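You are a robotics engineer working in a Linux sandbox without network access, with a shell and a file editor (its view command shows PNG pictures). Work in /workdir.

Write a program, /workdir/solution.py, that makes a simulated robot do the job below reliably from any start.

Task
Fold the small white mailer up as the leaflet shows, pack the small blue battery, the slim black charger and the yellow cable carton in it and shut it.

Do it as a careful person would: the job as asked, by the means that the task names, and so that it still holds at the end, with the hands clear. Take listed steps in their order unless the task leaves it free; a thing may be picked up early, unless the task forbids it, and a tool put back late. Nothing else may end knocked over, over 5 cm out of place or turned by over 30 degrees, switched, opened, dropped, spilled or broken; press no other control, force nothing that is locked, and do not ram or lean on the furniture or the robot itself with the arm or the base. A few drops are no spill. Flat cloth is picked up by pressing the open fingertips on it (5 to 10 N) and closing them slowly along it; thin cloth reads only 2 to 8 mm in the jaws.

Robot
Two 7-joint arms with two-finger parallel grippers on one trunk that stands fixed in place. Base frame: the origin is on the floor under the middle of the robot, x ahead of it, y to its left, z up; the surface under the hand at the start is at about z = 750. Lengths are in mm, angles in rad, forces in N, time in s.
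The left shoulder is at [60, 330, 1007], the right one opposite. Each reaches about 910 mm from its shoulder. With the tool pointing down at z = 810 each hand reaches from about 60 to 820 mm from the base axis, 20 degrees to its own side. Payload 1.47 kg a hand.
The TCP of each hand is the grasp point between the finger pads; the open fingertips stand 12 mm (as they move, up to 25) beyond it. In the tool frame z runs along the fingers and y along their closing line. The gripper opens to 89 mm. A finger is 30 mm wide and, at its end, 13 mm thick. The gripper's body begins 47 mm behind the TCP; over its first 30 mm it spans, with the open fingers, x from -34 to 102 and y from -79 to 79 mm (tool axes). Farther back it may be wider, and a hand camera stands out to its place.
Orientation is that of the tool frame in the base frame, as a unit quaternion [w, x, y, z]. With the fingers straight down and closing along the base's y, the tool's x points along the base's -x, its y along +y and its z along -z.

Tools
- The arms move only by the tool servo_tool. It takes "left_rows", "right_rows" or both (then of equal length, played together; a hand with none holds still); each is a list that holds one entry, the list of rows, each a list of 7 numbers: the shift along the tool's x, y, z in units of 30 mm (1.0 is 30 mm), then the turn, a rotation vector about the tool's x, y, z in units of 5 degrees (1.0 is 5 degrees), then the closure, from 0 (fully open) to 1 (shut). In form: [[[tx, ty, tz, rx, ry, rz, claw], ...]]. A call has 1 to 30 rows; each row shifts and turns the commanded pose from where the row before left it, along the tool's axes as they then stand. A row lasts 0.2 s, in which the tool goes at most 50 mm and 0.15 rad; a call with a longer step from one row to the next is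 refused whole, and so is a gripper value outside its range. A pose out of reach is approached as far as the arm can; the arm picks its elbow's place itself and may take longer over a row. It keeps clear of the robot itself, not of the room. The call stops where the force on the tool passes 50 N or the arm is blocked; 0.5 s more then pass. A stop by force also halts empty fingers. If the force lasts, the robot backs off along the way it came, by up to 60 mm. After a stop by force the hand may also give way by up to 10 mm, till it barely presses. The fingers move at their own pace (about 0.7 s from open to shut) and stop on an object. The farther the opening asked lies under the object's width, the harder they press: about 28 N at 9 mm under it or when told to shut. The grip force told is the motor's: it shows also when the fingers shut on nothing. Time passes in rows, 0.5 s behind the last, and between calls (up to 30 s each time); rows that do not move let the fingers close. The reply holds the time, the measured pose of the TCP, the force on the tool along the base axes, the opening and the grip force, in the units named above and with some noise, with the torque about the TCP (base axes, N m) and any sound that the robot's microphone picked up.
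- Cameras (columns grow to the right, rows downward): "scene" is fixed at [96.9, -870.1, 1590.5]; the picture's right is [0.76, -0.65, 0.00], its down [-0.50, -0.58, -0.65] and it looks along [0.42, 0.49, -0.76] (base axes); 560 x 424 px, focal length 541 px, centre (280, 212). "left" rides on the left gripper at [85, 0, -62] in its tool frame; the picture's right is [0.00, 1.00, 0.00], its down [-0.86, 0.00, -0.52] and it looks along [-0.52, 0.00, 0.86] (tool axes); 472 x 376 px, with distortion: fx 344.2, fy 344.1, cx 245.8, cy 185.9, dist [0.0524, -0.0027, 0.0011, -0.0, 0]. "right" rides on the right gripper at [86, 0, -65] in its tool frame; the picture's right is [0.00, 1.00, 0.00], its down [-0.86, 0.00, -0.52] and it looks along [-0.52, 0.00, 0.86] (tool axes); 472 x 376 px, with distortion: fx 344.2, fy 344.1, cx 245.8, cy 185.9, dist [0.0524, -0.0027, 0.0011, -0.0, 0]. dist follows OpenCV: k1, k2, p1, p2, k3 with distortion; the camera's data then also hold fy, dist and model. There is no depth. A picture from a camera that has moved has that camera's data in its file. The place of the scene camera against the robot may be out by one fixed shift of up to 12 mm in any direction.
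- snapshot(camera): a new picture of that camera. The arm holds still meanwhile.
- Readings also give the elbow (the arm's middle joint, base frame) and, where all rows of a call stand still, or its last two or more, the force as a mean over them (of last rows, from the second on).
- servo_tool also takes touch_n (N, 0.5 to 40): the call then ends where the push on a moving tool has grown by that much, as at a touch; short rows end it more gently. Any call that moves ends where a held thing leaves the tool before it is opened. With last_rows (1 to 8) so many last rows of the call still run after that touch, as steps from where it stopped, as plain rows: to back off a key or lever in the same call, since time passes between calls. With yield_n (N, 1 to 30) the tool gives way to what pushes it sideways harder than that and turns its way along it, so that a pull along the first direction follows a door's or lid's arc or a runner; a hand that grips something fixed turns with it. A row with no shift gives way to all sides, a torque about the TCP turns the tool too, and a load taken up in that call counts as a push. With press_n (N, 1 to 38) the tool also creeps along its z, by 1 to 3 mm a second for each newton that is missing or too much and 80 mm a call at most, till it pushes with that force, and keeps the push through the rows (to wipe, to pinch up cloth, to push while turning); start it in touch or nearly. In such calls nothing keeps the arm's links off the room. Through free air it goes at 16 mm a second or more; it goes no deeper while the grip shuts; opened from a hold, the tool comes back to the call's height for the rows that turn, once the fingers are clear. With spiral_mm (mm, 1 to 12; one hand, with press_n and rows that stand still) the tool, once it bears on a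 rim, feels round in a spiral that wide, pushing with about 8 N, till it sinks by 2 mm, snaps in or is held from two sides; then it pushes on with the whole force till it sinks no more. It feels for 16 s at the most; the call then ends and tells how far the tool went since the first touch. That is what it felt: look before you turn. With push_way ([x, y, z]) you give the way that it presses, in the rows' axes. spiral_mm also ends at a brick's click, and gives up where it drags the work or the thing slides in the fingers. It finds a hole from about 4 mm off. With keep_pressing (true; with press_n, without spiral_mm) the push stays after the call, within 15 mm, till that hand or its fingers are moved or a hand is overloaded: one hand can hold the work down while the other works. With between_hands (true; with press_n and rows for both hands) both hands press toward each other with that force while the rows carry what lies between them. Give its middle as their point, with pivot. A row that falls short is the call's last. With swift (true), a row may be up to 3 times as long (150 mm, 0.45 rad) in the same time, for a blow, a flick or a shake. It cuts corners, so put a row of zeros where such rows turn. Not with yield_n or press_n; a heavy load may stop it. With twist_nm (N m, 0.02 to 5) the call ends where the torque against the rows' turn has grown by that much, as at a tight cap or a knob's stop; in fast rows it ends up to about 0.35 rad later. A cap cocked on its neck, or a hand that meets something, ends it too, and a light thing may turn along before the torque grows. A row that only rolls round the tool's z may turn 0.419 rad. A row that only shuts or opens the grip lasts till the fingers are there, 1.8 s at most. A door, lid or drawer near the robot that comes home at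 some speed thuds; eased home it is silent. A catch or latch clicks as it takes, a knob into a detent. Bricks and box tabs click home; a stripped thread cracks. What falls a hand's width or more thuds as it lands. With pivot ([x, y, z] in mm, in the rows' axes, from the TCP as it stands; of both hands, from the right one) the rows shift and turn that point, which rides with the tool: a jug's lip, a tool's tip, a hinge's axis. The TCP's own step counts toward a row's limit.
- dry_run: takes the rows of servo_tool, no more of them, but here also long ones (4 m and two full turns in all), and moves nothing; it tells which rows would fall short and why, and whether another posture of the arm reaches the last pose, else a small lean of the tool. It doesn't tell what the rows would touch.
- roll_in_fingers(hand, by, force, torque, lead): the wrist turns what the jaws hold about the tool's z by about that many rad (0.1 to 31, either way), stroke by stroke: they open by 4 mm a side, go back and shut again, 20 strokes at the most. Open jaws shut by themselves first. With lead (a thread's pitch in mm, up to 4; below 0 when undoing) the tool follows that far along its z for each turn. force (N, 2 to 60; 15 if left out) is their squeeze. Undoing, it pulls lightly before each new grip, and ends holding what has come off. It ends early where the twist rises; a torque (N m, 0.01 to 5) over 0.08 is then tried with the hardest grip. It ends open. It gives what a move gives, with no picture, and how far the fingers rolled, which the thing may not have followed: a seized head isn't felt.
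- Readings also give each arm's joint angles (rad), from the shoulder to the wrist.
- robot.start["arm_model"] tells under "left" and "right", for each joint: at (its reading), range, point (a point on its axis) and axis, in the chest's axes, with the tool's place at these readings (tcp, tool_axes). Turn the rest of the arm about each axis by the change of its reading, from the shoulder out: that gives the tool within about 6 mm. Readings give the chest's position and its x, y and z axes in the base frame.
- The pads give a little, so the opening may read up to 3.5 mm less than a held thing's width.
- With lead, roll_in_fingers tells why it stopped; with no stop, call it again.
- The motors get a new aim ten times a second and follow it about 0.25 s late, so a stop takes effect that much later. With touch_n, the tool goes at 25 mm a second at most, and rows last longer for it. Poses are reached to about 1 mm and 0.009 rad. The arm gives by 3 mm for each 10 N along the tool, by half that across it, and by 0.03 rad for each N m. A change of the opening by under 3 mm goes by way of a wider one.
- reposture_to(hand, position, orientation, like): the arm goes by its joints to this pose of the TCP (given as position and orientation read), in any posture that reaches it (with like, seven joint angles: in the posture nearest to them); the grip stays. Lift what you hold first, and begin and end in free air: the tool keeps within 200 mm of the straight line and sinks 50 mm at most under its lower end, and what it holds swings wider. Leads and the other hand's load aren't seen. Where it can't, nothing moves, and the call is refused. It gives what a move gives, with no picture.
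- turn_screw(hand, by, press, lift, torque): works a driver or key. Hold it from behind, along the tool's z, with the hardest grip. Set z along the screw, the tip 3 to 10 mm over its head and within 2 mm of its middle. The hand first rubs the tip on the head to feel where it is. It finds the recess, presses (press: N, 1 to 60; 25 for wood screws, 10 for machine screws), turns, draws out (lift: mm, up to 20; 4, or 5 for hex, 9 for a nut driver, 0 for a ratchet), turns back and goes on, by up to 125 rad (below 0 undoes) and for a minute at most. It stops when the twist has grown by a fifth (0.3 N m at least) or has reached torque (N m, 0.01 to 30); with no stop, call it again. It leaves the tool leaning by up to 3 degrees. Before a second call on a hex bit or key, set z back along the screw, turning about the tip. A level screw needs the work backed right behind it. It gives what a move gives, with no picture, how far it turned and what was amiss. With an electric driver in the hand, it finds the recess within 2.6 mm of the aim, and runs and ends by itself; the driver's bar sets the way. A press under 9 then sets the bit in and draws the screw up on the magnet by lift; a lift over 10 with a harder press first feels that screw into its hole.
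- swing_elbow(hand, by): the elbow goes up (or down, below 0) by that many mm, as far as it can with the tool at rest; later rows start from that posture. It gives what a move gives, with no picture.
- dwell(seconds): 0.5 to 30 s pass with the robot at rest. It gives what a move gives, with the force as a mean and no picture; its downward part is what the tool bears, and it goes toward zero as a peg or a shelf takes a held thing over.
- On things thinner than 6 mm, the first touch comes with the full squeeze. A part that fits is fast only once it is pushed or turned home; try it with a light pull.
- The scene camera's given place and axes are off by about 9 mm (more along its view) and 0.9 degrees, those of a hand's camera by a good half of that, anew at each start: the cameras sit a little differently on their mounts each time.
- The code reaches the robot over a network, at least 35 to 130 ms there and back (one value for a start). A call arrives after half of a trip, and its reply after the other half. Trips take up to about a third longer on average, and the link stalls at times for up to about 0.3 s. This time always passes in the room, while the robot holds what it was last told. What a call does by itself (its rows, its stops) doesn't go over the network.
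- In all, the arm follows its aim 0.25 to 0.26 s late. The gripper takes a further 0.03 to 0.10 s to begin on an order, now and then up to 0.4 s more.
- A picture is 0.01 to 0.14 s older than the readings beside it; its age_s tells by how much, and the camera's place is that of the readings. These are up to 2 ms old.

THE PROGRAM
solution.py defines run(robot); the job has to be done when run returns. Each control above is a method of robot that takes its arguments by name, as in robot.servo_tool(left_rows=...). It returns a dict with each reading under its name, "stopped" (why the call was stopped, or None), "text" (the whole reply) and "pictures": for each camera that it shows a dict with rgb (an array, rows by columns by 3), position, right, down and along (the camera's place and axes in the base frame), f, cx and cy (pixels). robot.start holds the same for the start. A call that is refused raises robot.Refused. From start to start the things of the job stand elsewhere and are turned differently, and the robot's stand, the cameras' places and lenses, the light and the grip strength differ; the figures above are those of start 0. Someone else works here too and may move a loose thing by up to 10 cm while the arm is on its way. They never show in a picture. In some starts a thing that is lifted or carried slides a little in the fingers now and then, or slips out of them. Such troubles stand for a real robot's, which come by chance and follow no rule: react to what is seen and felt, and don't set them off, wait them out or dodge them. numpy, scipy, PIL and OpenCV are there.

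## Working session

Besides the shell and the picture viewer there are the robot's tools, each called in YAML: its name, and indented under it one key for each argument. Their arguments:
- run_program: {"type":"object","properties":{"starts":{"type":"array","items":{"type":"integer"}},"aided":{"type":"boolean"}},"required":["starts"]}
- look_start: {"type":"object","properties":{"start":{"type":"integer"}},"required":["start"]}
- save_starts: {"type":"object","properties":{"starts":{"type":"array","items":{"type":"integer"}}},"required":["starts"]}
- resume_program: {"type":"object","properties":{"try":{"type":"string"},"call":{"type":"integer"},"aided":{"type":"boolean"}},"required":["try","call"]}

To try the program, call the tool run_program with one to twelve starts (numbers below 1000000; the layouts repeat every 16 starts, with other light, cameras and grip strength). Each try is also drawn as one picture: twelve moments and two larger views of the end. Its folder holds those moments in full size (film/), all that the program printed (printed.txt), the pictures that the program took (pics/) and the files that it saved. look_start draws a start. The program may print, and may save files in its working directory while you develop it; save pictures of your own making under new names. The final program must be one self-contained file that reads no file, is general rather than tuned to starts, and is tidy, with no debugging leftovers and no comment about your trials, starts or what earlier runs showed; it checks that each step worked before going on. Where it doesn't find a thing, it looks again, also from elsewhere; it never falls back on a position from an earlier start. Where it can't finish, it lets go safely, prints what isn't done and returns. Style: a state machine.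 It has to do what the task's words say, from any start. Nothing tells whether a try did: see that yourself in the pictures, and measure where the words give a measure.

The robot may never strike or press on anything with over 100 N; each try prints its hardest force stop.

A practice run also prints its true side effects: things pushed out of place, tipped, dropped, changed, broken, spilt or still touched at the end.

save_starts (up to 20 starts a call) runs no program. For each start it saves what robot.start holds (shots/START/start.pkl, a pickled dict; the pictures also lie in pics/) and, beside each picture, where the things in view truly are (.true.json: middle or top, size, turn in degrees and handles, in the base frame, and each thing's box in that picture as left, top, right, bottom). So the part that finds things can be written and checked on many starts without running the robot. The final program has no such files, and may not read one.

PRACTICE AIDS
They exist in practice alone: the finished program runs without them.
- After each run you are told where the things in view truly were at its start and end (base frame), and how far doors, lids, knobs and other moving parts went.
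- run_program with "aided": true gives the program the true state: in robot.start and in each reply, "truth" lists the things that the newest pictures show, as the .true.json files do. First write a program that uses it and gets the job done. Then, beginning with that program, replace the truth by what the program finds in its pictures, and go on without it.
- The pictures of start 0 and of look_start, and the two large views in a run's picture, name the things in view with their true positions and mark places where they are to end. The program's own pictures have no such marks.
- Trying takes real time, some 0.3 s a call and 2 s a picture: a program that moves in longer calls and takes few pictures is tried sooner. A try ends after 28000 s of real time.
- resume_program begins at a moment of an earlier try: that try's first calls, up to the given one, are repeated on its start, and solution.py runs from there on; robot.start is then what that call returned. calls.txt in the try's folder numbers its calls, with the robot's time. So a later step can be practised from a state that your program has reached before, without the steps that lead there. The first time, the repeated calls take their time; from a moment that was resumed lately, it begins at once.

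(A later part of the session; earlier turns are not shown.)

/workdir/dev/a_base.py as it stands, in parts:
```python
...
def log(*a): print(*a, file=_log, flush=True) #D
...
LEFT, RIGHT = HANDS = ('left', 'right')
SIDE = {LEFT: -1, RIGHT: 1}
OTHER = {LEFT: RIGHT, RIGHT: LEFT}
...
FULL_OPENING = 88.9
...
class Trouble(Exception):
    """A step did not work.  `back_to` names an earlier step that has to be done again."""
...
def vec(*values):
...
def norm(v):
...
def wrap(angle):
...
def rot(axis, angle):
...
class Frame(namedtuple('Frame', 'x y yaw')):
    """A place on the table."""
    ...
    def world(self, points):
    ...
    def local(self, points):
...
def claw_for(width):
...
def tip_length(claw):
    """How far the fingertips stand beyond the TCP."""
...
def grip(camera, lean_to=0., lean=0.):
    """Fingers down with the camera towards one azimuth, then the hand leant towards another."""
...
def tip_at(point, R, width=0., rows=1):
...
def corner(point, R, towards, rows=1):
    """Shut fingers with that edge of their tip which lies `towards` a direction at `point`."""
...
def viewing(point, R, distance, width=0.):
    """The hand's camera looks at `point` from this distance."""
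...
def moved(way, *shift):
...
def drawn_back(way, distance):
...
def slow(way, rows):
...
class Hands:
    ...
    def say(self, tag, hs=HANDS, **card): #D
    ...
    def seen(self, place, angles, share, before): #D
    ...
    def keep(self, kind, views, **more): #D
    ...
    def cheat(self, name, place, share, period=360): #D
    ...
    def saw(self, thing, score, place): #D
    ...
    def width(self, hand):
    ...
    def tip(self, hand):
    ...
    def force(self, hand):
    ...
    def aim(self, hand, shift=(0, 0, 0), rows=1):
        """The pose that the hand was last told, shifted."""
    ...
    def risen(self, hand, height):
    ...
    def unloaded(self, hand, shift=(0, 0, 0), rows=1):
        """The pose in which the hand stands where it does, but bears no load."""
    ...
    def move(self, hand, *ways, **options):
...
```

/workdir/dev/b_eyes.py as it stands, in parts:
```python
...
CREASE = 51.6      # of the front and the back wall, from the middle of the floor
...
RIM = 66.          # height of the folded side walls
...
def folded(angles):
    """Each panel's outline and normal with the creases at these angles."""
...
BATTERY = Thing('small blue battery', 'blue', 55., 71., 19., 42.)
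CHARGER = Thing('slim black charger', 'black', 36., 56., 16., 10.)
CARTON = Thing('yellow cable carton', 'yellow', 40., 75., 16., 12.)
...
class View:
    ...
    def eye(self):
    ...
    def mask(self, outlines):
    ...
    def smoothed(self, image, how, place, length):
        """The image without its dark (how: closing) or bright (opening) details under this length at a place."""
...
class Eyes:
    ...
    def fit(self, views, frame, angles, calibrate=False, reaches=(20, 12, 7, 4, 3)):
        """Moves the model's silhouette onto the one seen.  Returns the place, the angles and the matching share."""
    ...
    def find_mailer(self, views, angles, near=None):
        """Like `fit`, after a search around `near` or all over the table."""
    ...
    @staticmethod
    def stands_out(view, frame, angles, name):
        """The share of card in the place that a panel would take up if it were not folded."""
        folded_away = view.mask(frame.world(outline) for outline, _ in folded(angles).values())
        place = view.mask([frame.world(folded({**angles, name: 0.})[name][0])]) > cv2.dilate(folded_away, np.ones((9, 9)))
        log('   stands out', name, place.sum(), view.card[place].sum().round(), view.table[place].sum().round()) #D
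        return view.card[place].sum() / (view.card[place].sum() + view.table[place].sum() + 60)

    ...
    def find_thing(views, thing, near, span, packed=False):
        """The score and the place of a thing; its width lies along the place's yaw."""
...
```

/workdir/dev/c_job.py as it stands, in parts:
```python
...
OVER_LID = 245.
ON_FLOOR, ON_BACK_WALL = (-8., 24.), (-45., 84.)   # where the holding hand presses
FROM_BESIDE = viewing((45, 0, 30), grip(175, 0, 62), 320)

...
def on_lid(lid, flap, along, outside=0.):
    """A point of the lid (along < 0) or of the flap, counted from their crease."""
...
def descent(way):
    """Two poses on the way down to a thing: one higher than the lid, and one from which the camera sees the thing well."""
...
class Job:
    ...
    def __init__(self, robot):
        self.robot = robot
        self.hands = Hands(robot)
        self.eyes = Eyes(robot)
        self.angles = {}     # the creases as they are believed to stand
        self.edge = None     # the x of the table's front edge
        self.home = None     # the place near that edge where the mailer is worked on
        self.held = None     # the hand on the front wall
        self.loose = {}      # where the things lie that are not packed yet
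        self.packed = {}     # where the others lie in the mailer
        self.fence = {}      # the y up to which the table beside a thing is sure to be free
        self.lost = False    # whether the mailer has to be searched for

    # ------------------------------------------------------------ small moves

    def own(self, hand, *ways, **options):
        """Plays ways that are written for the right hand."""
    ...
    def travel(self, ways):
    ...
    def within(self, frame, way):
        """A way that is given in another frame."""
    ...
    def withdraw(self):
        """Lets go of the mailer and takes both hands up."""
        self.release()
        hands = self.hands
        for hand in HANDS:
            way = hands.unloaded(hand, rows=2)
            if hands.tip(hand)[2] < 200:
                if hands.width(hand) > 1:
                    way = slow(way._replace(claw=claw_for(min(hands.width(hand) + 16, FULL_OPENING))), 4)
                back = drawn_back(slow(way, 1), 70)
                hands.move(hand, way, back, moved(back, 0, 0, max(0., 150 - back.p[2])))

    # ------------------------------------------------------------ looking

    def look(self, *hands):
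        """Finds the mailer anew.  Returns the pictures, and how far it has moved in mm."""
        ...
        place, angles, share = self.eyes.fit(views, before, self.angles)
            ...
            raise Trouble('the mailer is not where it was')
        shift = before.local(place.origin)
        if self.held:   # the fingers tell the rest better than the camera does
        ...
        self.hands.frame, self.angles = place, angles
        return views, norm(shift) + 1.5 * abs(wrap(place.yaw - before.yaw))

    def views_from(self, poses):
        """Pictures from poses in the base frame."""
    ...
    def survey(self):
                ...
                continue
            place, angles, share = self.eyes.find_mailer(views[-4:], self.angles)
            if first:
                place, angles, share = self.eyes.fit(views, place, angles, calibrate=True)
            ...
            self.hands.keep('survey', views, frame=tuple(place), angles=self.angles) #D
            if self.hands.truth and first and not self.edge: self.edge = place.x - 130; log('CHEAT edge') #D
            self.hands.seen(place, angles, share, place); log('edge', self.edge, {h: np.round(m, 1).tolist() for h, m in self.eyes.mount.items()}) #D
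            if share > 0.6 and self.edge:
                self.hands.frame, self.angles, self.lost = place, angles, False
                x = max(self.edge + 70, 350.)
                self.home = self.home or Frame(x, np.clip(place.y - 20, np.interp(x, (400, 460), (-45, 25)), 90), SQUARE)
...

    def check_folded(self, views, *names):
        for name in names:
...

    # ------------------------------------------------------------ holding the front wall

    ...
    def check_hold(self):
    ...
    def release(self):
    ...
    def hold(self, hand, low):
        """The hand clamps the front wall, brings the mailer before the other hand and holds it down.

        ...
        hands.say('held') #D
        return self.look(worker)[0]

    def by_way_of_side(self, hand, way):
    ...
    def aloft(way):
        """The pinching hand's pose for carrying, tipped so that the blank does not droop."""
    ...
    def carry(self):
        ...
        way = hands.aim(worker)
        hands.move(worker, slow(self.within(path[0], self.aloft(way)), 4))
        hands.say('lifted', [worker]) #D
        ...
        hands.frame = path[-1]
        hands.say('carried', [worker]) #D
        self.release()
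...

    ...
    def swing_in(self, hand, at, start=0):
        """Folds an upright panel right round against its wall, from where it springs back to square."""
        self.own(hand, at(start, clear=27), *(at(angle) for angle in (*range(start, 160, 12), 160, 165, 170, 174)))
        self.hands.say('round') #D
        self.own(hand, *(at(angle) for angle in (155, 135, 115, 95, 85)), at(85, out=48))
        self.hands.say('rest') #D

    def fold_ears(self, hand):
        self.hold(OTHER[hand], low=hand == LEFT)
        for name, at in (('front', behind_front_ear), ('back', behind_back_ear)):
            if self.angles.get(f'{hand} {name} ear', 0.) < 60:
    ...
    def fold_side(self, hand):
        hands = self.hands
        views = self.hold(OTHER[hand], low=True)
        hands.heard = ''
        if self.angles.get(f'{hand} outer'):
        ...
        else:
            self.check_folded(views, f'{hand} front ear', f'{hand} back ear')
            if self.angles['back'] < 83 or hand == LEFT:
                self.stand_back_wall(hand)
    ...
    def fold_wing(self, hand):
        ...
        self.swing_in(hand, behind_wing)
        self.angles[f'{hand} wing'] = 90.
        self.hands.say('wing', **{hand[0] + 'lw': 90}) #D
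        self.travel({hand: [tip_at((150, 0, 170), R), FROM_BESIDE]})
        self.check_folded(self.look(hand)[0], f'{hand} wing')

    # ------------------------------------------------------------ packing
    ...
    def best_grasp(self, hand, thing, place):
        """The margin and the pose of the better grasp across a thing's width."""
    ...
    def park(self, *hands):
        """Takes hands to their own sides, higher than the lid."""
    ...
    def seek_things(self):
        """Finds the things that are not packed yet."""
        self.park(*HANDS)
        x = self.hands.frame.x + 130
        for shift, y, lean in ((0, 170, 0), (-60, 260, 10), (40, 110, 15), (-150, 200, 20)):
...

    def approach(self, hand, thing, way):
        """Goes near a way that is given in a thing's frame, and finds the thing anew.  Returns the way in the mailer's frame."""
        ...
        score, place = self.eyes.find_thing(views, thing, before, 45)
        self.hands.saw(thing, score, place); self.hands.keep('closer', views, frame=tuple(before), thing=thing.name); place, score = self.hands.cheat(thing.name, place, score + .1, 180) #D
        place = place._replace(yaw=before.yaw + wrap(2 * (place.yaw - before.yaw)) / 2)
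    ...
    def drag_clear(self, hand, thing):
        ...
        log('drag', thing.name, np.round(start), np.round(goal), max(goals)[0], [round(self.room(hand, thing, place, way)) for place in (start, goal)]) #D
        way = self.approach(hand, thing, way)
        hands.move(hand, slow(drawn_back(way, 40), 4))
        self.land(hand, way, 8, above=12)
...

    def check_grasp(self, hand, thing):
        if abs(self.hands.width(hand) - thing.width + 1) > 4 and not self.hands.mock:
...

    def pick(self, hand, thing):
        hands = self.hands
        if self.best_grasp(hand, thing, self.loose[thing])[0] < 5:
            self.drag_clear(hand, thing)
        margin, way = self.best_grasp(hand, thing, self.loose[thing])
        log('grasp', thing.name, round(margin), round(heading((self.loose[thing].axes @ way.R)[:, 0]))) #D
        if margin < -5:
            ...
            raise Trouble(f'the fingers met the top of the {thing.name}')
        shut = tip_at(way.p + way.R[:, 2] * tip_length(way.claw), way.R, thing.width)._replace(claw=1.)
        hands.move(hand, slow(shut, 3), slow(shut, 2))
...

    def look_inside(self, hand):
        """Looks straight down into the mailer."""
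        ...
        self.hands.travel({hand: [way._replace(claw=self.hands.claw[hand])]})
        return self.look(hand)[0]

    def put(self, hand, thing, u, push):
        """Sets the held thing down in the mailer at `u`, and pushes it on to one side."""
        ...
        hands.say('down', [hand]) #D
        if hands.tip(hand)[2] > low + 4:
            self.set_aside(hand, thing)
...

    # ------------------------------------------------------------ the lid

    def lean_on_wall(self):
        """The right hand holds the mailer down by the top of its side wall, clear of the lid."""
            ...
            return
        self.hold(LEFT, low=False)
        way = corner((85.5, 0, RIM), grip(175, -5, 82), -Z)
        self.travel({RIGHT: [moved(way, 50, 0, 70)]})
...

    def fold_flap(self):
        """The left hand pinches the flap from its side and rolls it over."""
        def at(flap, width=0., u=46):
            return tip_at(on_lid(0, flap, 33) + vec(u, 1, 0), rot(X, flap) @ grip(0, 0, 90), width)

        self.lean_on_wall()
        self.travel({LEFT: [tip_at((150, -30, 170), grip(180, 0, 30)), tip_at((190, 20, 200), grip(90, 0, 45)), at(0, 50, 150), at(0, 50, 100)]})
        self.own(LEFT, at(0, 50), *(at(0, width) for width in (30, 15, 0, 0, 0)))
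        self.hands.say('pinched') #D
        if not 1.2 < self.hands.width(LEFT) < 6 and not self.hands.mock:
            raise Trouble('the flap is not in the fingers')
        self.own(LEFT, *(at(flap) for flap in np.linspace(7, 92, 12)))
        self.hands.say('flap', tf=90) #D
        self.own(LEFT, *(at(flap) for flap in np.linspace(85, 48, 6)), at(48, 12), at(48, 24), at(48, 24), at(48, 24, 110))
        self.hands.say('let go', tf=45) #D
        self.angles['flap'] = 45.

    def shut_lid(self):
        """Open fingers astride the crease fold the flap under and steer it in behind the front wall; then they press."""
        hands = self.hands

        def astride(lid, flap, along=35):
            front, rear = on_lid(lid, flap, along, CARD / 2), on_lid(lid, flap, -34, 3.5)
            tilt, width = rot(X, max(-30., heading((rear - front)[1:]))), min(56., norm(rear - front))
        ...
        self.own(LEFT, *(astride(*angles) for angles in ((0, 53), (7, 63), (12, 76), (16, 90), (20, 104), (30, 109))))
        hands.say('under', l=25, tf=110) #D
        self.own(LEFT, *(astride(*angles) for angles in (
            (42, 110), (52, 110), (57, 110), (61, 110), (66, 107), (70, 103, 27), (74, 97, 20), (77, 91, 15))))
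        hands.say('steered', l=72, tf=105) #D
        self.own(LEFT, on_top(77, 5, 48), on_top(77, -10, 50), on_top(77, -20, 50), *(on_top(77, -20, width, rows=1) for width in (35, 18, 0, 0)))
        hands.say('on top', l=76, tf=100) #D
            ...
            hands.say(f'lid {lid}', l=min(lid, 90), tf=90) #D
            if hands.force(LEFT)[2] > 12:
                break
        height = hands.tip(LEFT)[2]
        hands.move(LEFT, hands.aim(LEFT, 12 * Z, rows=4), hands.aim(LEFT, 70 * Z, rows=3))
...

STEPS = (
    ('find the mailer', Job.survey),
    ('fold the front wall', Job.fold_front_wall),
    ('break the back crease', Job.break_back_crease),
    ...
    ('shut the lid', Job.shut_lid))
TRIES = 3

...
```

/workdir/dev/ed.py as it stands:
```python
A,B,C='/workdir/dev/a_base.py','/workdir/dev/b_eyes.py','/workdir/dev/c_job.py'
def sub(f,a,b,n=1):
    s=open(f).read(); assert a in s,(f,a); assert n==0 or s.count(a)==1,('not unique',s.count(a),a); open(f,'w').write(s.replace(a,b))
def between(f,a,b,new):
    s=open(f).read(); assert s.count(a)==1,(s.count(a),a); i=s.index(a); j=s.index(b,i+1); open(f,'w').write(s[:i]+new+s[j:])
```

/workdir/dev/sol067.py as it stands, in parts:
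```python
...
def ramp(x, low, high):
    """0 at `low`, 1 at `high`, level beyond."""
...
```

View /workdir/pics/a.png

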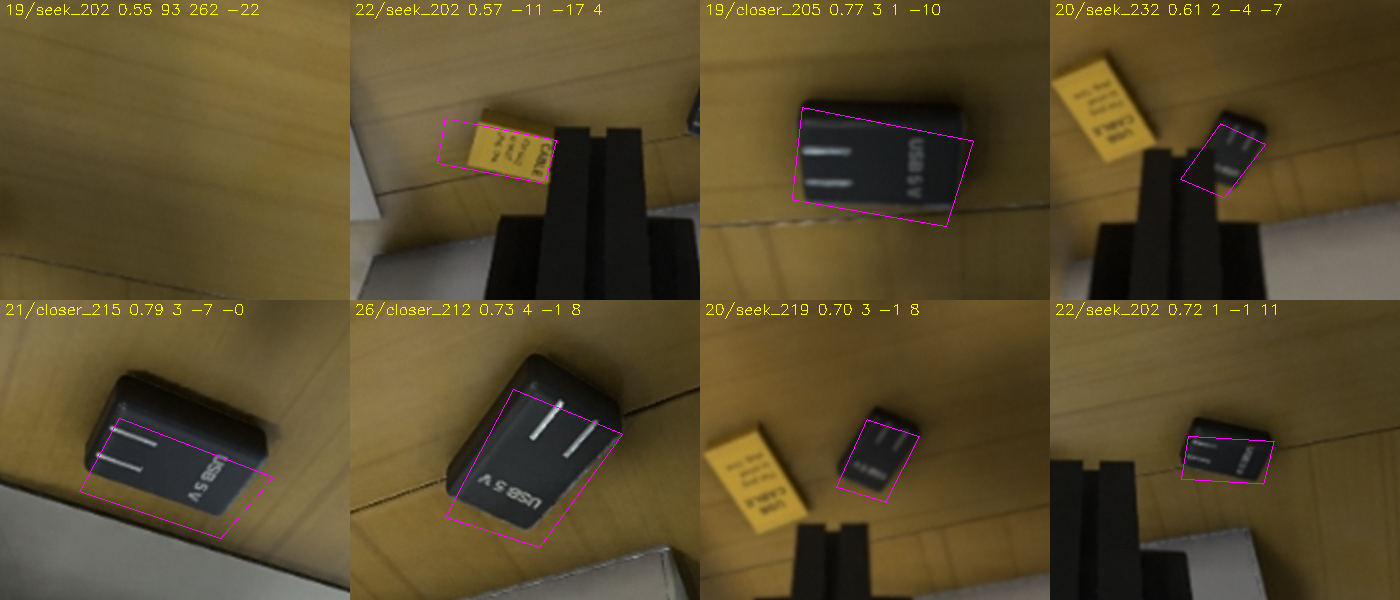

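```bash
cd /workdir && PYTHONPATH=dev python3 - <<'E'
from ed import *
between(B,"            dark = ramp(green / self.smoothed(","        yellowish =",'''            shade, grey = green / self.smoothed(green, cv2.MORPH_CLOSE, place, 55), ramp(self.pale, 0.62, 0.76) * (1 - bluish)
            if packed:
                return grey * ramp(shade, 0.7, 0.5)
            return np.maximum(grey * ramp(green / self.level, 1.3, 1.1), ramp(shade, 0.5, 0.35) * (1 - bluish))
''')
E
python3 dev/vi.py '067*' closer,seek | grep black;  python3 dev/vi.py '065*' seek,look
```

```text
('closer', 'black') 18 score mean 0.86 low [0.74 0.75 0.76] err median 3.2 high [4.6 5.5 5.5]
('seek', 'black') 10 score mean 0.82 low [0.64 0.76 0.81] err median 2.7 high [3.7 4.8 5. ]
('inside', 'black') 12 score mean 0.86 low [0.82 0.83 0.83] err median 1.8 high [2.7 2.8 3.7]
('inside', 'blue') 4 score mean 0.95 low [0.95 0.95 0.96] err median 1.6 high [1.5 1.7 2.5]
('inside', 'yellow') 8 score mean 0.85 low [0.73 0.75 0.85] err median 2.0 high [3.  3.9 5.2]
('seek', 'black') 4 score mean 0.87 low [0.83 0.86 0.89] err median 2.1 high [1.8 2.4 4.8]
('seek', 'blue') 4 score mean 0.82 low [0.71 0.83 0.84] err median 1.8 high [1.7 1.9 2.6]
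('seek', 'yellow') 4 score mean 0.88 low [0.82 0.87 0.91] err median 1.5 high [1.4 1.5 2.1]
```

```bash
cd /workdir && PYTHONPATH=dev python3 - <<'E'
from ed import *
# ---- withdraw
between(C,"            way = hands.unloaded(hand, rows=2)\n            if hands.tip(hand)[2] < 200:","    # ------------------------------------------------------------ looking",'''            if hands.tip(hand)[2] < OVER_LID - 20:
                way = hands.unloaded(hand, rows=4)
                if hands.width(hand) > 1:
                    way = way._replace(claw=claw_for(min(hands.width(hand) + 16, FULL_OPENING)))
                hands.move(hand, way)
                back = drawn_back(slow(way, 1), 70)
                hands.travel({hand: [back, moved(back, 0, 0, max(0., OVER_LID - back.p[2]))]})

''')
# ---- look
between(C,"    def look(self, *hands):","        shift = before.local(place.origin)",'''    def look(self, hand):
        """Finds the mailer anew near where it was.  Returns the picture, and how far it has moved in mm."""
        view, before = self.eyes.view(hand), self.hands.frame
        place, angles, share = self.eyes.fit([view], before, self.angles)
        self.hands.seen(place, angles, share, before); self.hands.keep('look', [view], frame=tuple(before), angles=self.angles, held=bool(self.held)) #D
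        certain, self.surveyed = self.held or self.surveyed, False
        if share < (0.4 if certain else 0.7):
            self.lost = True
            raise Trouble('the mailer is not where it was')
''')
sub(C,"        return views, norm(shift) + 1.5","        return view, norm(shift) + 1.5")
sub(C,"        self.lost = False    # whether the mailer has to be searched for\n","        self.lost = False    # whether the mailer has to be searched for\n        self.surveyed = False   # whether that has just been done\n")
sub(C,"            place, angles, share = self.eyes.find_mailer(views[-4:], self.angles)\n","""            near = None if first or count == 3 else self.hands.frame
            place, angles, share = self.eyes.find_mailer(views[-4:], self.angles, near)
""")
sub(C,"            if self.hands.truth and first and not self.edge: self.edge = place.x - 130; log('CHEAT edge') #D\n","")
sub(C,"            if share > 0.6 and self.edge:\n                self.hands.frame, self.angles, self.lost = place, angles, False\n","            if share > 0.68 and self.edge:\n                self.hands.frame, self.angles, self.lost, self.surveyed = place, angles, False, True\n")
between(C,"    def check_folded(self, views, *names):","    # ------------------------------------------------------------ holding the front wall",'''    def check_folded(self, view, name, angle=0.):
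        """A crease must not have sprung back to this angle."""
        if self.eyes.stands_out(view, self.hands.frame, self.angles, name, angle) > 0.5:
            raise Trouble(f'the {name} still stands out')

''')
between(B,"    def stands_out(view, frame, angles, name):","        log('   stands out'",'''    def stands_out(view, frame, angles, name, angle):
        """The share of card in the place that the mailer would take up besides, if a crease stood at this angle."""
        expected, unfolded = (view.mask(frame.world(outline) for outline, _ in folded(creases).values())
                              for creases in (angles, {**angles, name: angle}))
        place = unfolded > cv2.dilate(expected, np.ones((11, 11)))
''')
sub(C,"            self.check_folded(views, f'{hand} front ear', f'{hand} back ear')\n","")
sub(C,"        views = self.hold(OTHER[hand], low=True)\n","        self.hold(OTHER[hand], low=True)\n")
sub(C,"        return self.look(worker)[0]\n","        self.look(worker)\n")
sub(C,"FROM_BESIDE = viewing((45, 0, 30), grip(175, 0, 62), 320)","FROM_BESIDE = viewing((55, -45, 30), grip(175, 0, 62), 320)")
sub(C,'''for angle in (*range(start, 160, 12), 160, 165, 170, 174)))
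        self.hands.say('round') #D
''','''for angle in (*range(start, 160, 12), 160, 165, 170, 174, 174, 174)))
        resistance = abs(self.hands.force(hand)[1])
        self.hands.say('round %.1f' % resistance) #D
''')
sub(C,"        self.hands.say('rest') #D\n\n    def fold_ears","        self.hands.say('rest') #D\n        if resistance < 1.2 and not self.hands.mock:\n            raise Trouble('the fingers felt no card')\n\n    def fold_ears")
# ---- carry
between(C,"        hands.move(worker, slow(self.within(path[0], self.aloft(way)), 4))","        hands.say('carried'",'''        hands.move(worker, slow(self.aloft(way), 4))
        hands.say('lifted', [worker]) #D
        for place in path[1:]:
            hands.frame = place
            hands.move(worker, self.aloft(way), step=25, turn=0.08)
            self.check_hold()
        hands.move(worker, slow(way, 5))
''')
# ---- things
between(C,"        x = self.hands.frame.x + 130","    def approach(self",'''        frame, scores = self.hands.frame, {}
        for x, y, lean in ((150, 170, 0), (70, 260, 10), (190, 110, 15), (-20, 200, 20)):
            views = self.views_from({hand: tip_at((frame.x + x, frame.y - side * y, 300), grip(180 - 15 * side, 0, lean), FULL_OPENING)
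                                     for hand, side in SIDE.items()})
            self.hands.keep('seek', views, frame=tuple(self.hands.frame), edge=self.edge) #D
            for thing in wanted:
                score, place = max(self.eyes.find_thing([view], thing, (self.edge + 200, view.eye[1]), 280) for view in views)
                self.hands.saw(thing, score, place) #D
                if score > scores.get(thing, 0.58):
                    scores[thing], self.loose[thing] = score, place
            if all(scores.get(thing, 0.) > 0.68 for thing in wanted):
                break
        for thing, place in self.loose.items():
            self.fence[thing] = min(self.fence.get(thing, math.inf), place.y - 40, frame.y - 250)

''')
sub(C,'        """Finds the things that are not packed yet."""\n','        """Finds the things that are not packed yet."""\n        wanted = [thing for thing in (BATTERY, CHARGER, CARTON) if thing not in self.packed]\n')
sub(C,"; place, score = self.hands.cheat(thing.name, place, score + .1, 180) #D"," #D",0)
between(C,"    def check_grasp(self, hand, thing):","    def pick(self",'''    def grasps(self, hand, thing):
        return abs(self.hands.width(hand) - thing.width + 1) < 4 or self.hands.mock

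    def check_grasp(self, hand, thing):
        if not self.grasps(hand, thing):
            raise Trouble(f'the {thing.name} is not in the fingers')

''')
sub(C,"    def pick(self, hand, thing):\n",'    def pick(self, hand, thing):\n        """Takes a thing up.  Returns the grasp in the frame of the place where it lay."""\n')
sub(C,"margin, way = self.best_grasp(hand, thing, self.loose[thing])","margin, grasp = self.best_grasp(hand, thing, self.loose[thing])")
sub(C,"(self.loose[thing].axes @ way.R)","(self.loose[thing].axes @ grasp.R)")
sub(C,"        way = self.approach(hand, thing, way)\n        hands.move(hand, drawn_back(way, 22))","        way = self.approach(hand, thing, grasp)\n        hands.move(hand, drawn_back(way, 22))")
between(C,"        shut = tip_at(way.p + way.R[:, 2]","    def look_inside(self",'''        grasp = tip_at(grasp.p + grasp.R[:, 2] * tip_length(grasp.claw), grasp.R, thing.width)._replace(claw=1.)
        shut = self.within(self.loose[thing], grasp)
        hands.move(hand, slow(shut, 3), slow(shut, 2))
        hands.say('gripped', [hand]) #D
        self.check_grasp(hand, thing)
        hands.move(hand, slow(moved(shut, 0, 0, 30), 2), *(way._replace(claw=1.) for way in descent(shut)[::-1]))
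        self.check_grasp(hand, thing)
        return grasp

    def put_back(self, hand, thing, grasp):
        hands, shut = self.hands, self.within(self.loose[thing], grasp)
        hands.travel({hand: [hands.risen(hand, OVER_LID), *(way._replace(claw=1.) for way in descent(shut)), drawn_back(shut, 25)]})
        hands.move(hand, shut, step=5, touch_n=3)

''')
sub(C,"        return self.look(hand)[0]\n\n    def put(","        return [self.look(hand)[0]]\n\n    def put(")
between(C,"        if hands.tip(hand)[2] > low + 4:","    # ------------------------------------------------------------ the lid",'''        height = max(low, hands.tip(hand)[2])
        if height > 40:
            raise Trouble(f'something is in the way of the {thing.name}')
        ways = [at(u, height, thing.width + 8, 4), at(u, max(height, 30), thing.width + 8, 2)]
        if push and height < low + 10:
            inner, last = u - push * (thing.width / 2 + 19), push * (71 - thing.width - 13)
            ways += [at(inner, 30, 0, 3), at(inner, 12, 0, 2), at(last, 12, 0, 6), at(last - 6 * push, 14, 0)]
        hands.move(hand, *ways, drawn_back(slow(ways[-1], 2), 90), moved(drawn_back(ways[-1], 90), 0, -10, OVER_LID - 100))

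    def pack(self, thing, u, push):
        self.release()
        if thing not in self.loose:
            self.seek_things()
        hand = LEFT if self.loose.get(thing, self.home).y > self.hands.frame.y else RIGHT
        self.park(OTHER[hand])
        if thing in self.loose:   # else it may have slipped from the fingers into the mailer
            grasp = self.pick(hand, thing)
            if not push:
                u = np.clip(sum(place.x - math.copysign(other.width / 2, place.x) for other, place in self.packed.items()) / 2, -10, 10)
            try:
                self.put(hand, thing, u, push)
            except (Trouble, self.robot.Refused):
                if self.grasps(hand, thing):
                    self.put_back(hand, thing, grasp)
                raise
            del self.loose[thing]
        score, place = self.eyes.find_thing(self.look_inside(hand), thing, self.hands.frame, 70, packed=True)
        self.hands.saw(thing, score, place) #D
        frame = self.hands.frame
        u, v, _ = frame.local(place.origin)
        if score < 0.5 or abs(v) > CREASE - thing.width / 2 + 5:
            raise Trouble(f'the {thing.name} is not to be seen in the mailer')
        self.packed[thing] = Frame(u, v, wrap(2 * (place.yaw - frame.yaw)) / 2)
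        log('packed', np.round(self.packed[thing])) #D

''')
# ---- lid
sub(C,"        self.hold(LEFT, low=False)\n        way = corner((85.5","        if self.angles.get('lid', 0.) < 20:\n            self.hold(LEFT, low=False)\n        way = corner((85.5")
between(C,"    def fold_flap(self):","    def shut_lid(self):",'''    def fold_flap(self):
        """The left hand pinches the flap from its side and rolls it over.  It first draws a leaning lid back."""
        def at(lid, flap, width=0., u=46):
            return tip_at(on_lid(lid, flap, 33) + vec(u, 1, 0), rot(X, lid + flap) @ grip(0, 0, 90), width)

        self.lean_on_wall()
        start = (self.angles['lid'], self.angles['flap']) if self.angles.get('flap') else (0, 0)
        self.travel({LEFT: [tip_at((150, -30, 170), grip(180, 0, 30)), tip_at((190, 20, 200), grip(90, 0, 45)),
                            at(0, 0, 50, 150), at(*start, 50, 150), at(*start, 50, 100)]})
        self.own(LEFT, at(*start, 50), *(at(*start, width) for width in (30, 15, 0, 0, 0)))
        self.hands.say('pinched') #D
        if not 1.2 < self.hands.width(LEFT) < 6 and not self.hands.mock:
            raise Trouble('the flap is not in the fingers')
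        if start[0] > 20:
            self.own(LEFT, *(at(lid, start[1]) for lid in np.linspace(start[0], -25, 10)), at(-10, start[1]))
            self.hands.say('drawn back') #D
        self.own(LEFT, *(at(0, flap) for flap in np.arange(92, start[1], -7.7)[::-1]))
        self.hands.say('flap', tf=90) #D
        self.own(LEFT, *(at(0, flap) for flap in np.linspace(85, 48, 6)), at(0, 48, 12), at(0, 48, 24), at(0, 48, 24), at(0, 48, 24, 110))
        self.hands.say('let go', tf=45) #D
        self.angles.update(lid=0., flap=45.)

''')
sub(C,"        hands.say('under', l=25, tf=110) #D\n","""        hands.say('under', l=25, tf=110) #D
        if hands.force(LEFT)[2] > 10 or hands.width(LEFT) > 54:
            raise Trouble('the fingers slid off the flap')
        self.angles.update(lid=45., flap=52.)   # as they spring back unless the flap gets in
""")
between(C,"            if hands.force(LEFT)[2] > 12:\n                break\n        height","\n\nSTEPS = (",'''            if hands.force(LEFT)[2] > (12 if hands.tip(LEFT)[2] < RIM + 2 else 6):
                break
        height = hands.tip(LEFT)[2]
        hands.move(LEFT, hands.aim(LEFT, 12 * Z, rows=4), hands.aim(LEFT, 90 * Z, rows=3))
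        hands.move(RIGHT, hands.aim(RIGHT, 25 * Z, rows=3), hands.aim(RIGHT, (60, 0, 70), rows=2))
        hands.say('free') #D
        if height > RIM + 1 and not hands.mock:
            raise Trouble('the lid does not go down', back_to='fold the flap')
        self.travel({LEFT: [viewing((0, 0, RIM), grip(175, 0, 75), 300)], RIGHT: [tip_at((220, 0, 180), grip(175, 0, 30))]})
        shut = {**self.angles, 'back': 90., 'lid': 90., 'flap': 90.}
        hands.say('end') #D
        if self.eyes.stands_out(self.eyes.view(LEFT), hands.frame, shut, 'lid', 68.) > 0.5:
            raise Trouble('the lid has sprung open', back_to='fold the flap')
''')
between(C,"    def check_folded(self, view, name","    # ------------------------------------------------------------ holding the front wall","")
sub(C,'''        self.angles[f'{hand} wing'] = 90.
''','''        angles = {**self.angles, f'{hand} wing': 90.}
''')
sub(C,"        self.check_folded(self.look(hand)[0], f'{hand} wing')\n","""        if self.eyes.stands_out(self.eyes.view(hand), self.hands.frame, angles, f'{hand} wing', 20.) > 0.5:
            raise Trouble('the wing still stands out')
        self.angles = angles
""")
sub(C,"TRIES = 3","TRIES = 5")
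E
dev/build.sh a_base.py b_eyes.py c_job.py; sed -n 60,80p dev/mock.py | cut -c1-220; dev/mockall.sh 8 11
```

```text
    def place(s,name): t=s.T[name]; return sol.Frame(*t['centre'][:2],t['yaw'])
def frames_up():
    f=sys._getframe()
    while f: yield f; f=f.f_back
def patch(f):
    E=sol.Eyes; J={}
    init=sol.Job.__init__
    def ji(s,r): init(s,r); J['j']=f.job=s
    sol.Job.__init__=ji
    E.view=lambda s,h,reply=None: type('V',(),dict(eye=(0,0,0)))
    E.fit=lambda s,v,fr,a,**k:(fr,a,1.)
    E.find_mailer=lambda s,v,a,near=None:(near or f.place('small white mailer'),a,1.)
    E.table_edge=lambda s,v,y:EDGE[f.n]; E.stands_out=lambda *a:0
    def ft(s,v,t,near,span,packed=False):
        if packed: fr=J['j'].hands.frame; return 1.,sol.Frame(*fr.world(V({'black':-53,'yellow':51,'blue':0}[t.colour],3,0))[:2],fr.yaw)
        return 1.,(near if span<100 else f.place(t.name))
    E.find_thing=ft
def report(f,first=0,last=9999,lim=5,brief=False):
    lx,ly=LEAF[f.n]
    for k,c in enumerate(f.rec):
        if not first<=k+1<=last: continue
--- 8
calls 270 t 546 swings 25 max j1,j3 {'left': [56.0, 103.0, 158.0], 'right': [83.0, 115.0, 158.0]}
21 fold_front_wall  t44 hh5
--- 11
calls 279 t 565 swings 32 max j1,j3 {'left': [53.0, 61.0, 151.0], 'right': [73.0, 58.0, 150.0]}
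```

```bash
cd /workdir; ls; ls dev; wc -l dev/a_base.py dev/b_eyes.py dev/c_job.py solution.py; cat dev/build.sh; cat dev/ov.sh; cat dev/part.sh
```

```text
__pycache__
dev
pics
runs
shots
show_true.py
solution.py
start0
a_base.py
a_base_swing.py
b_eyes.py
b_eyes_old.py
build.sh
c_job.py
e1.py
e10.py
e11.py
e12.py
e13.py
e2.py
e20.py
e3.py
e4.py
e5.py
e6.py
e7.py
e8.py
e9.py
ed.py
fitik.py
fitk.py
geo.py
last.sh
lib0.py
lib1.py
mock.py
mockall.sh
mont.py
ov.sh
part.sh
r1.py
r2.py
s1.py
s1_flow3.py
s1_flow6.py
sol067.py
t_j7.py
t_rp.py
ve.py
vi.py
vis.py
vp.py
vs.py
vt.py
x1.py
x2.py
   475 dev/a_base.py
   325 dev/b_eyes.py
   945 dev/c_job.py
  1745 solution.py
  3490 total
#!/bin/bash
cd /workdir/dev; cat "$@" > /workdir/solution.py; python3 -m py_compile /workdir/solution.py
#!/bin/bash
# overview of a run
for d in /workdir/runs/$1_*; do echo "--- $(basename $d) $(tail -n 40 $d/log.txt | grep -E '^\[' | tail -1 | cut -c1-24) cheats $(grep -c CHEAT $d/log.txt)"; awk '/^==/{s=$0; sub(/ cpu.*/,"",s)} /TROUBLE|ODD|REFUSED|POSTURE|ELBOW/{ if ($0 !~ /heard: click.\] *$/ && $0 !~ /held thing/) print substr(s,4) ":" substr($0,1,150)}' $d/log.txt; grep -E "Not done|Error" $d/printed.txt | cut -c1-100; done
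#!/bin/bash
# part.sh run_start "from step" "to step" [cols]
awk -v a="== $2" -v b="== $3" 'index($0,a)==1{p=1} p&&index($0,b)==1&&b!=a{exit} p' /workdir/runs/$1/log.txt | sed -E 's/ (l|r)(fe|be|ow)=(8[7-9]|9[0-2])\b//g; s/ t=[0-9]+//; s/ t0$//; s/([ (])-0([ )])/\10\2/g' | cut -c1-${4:-190}
```

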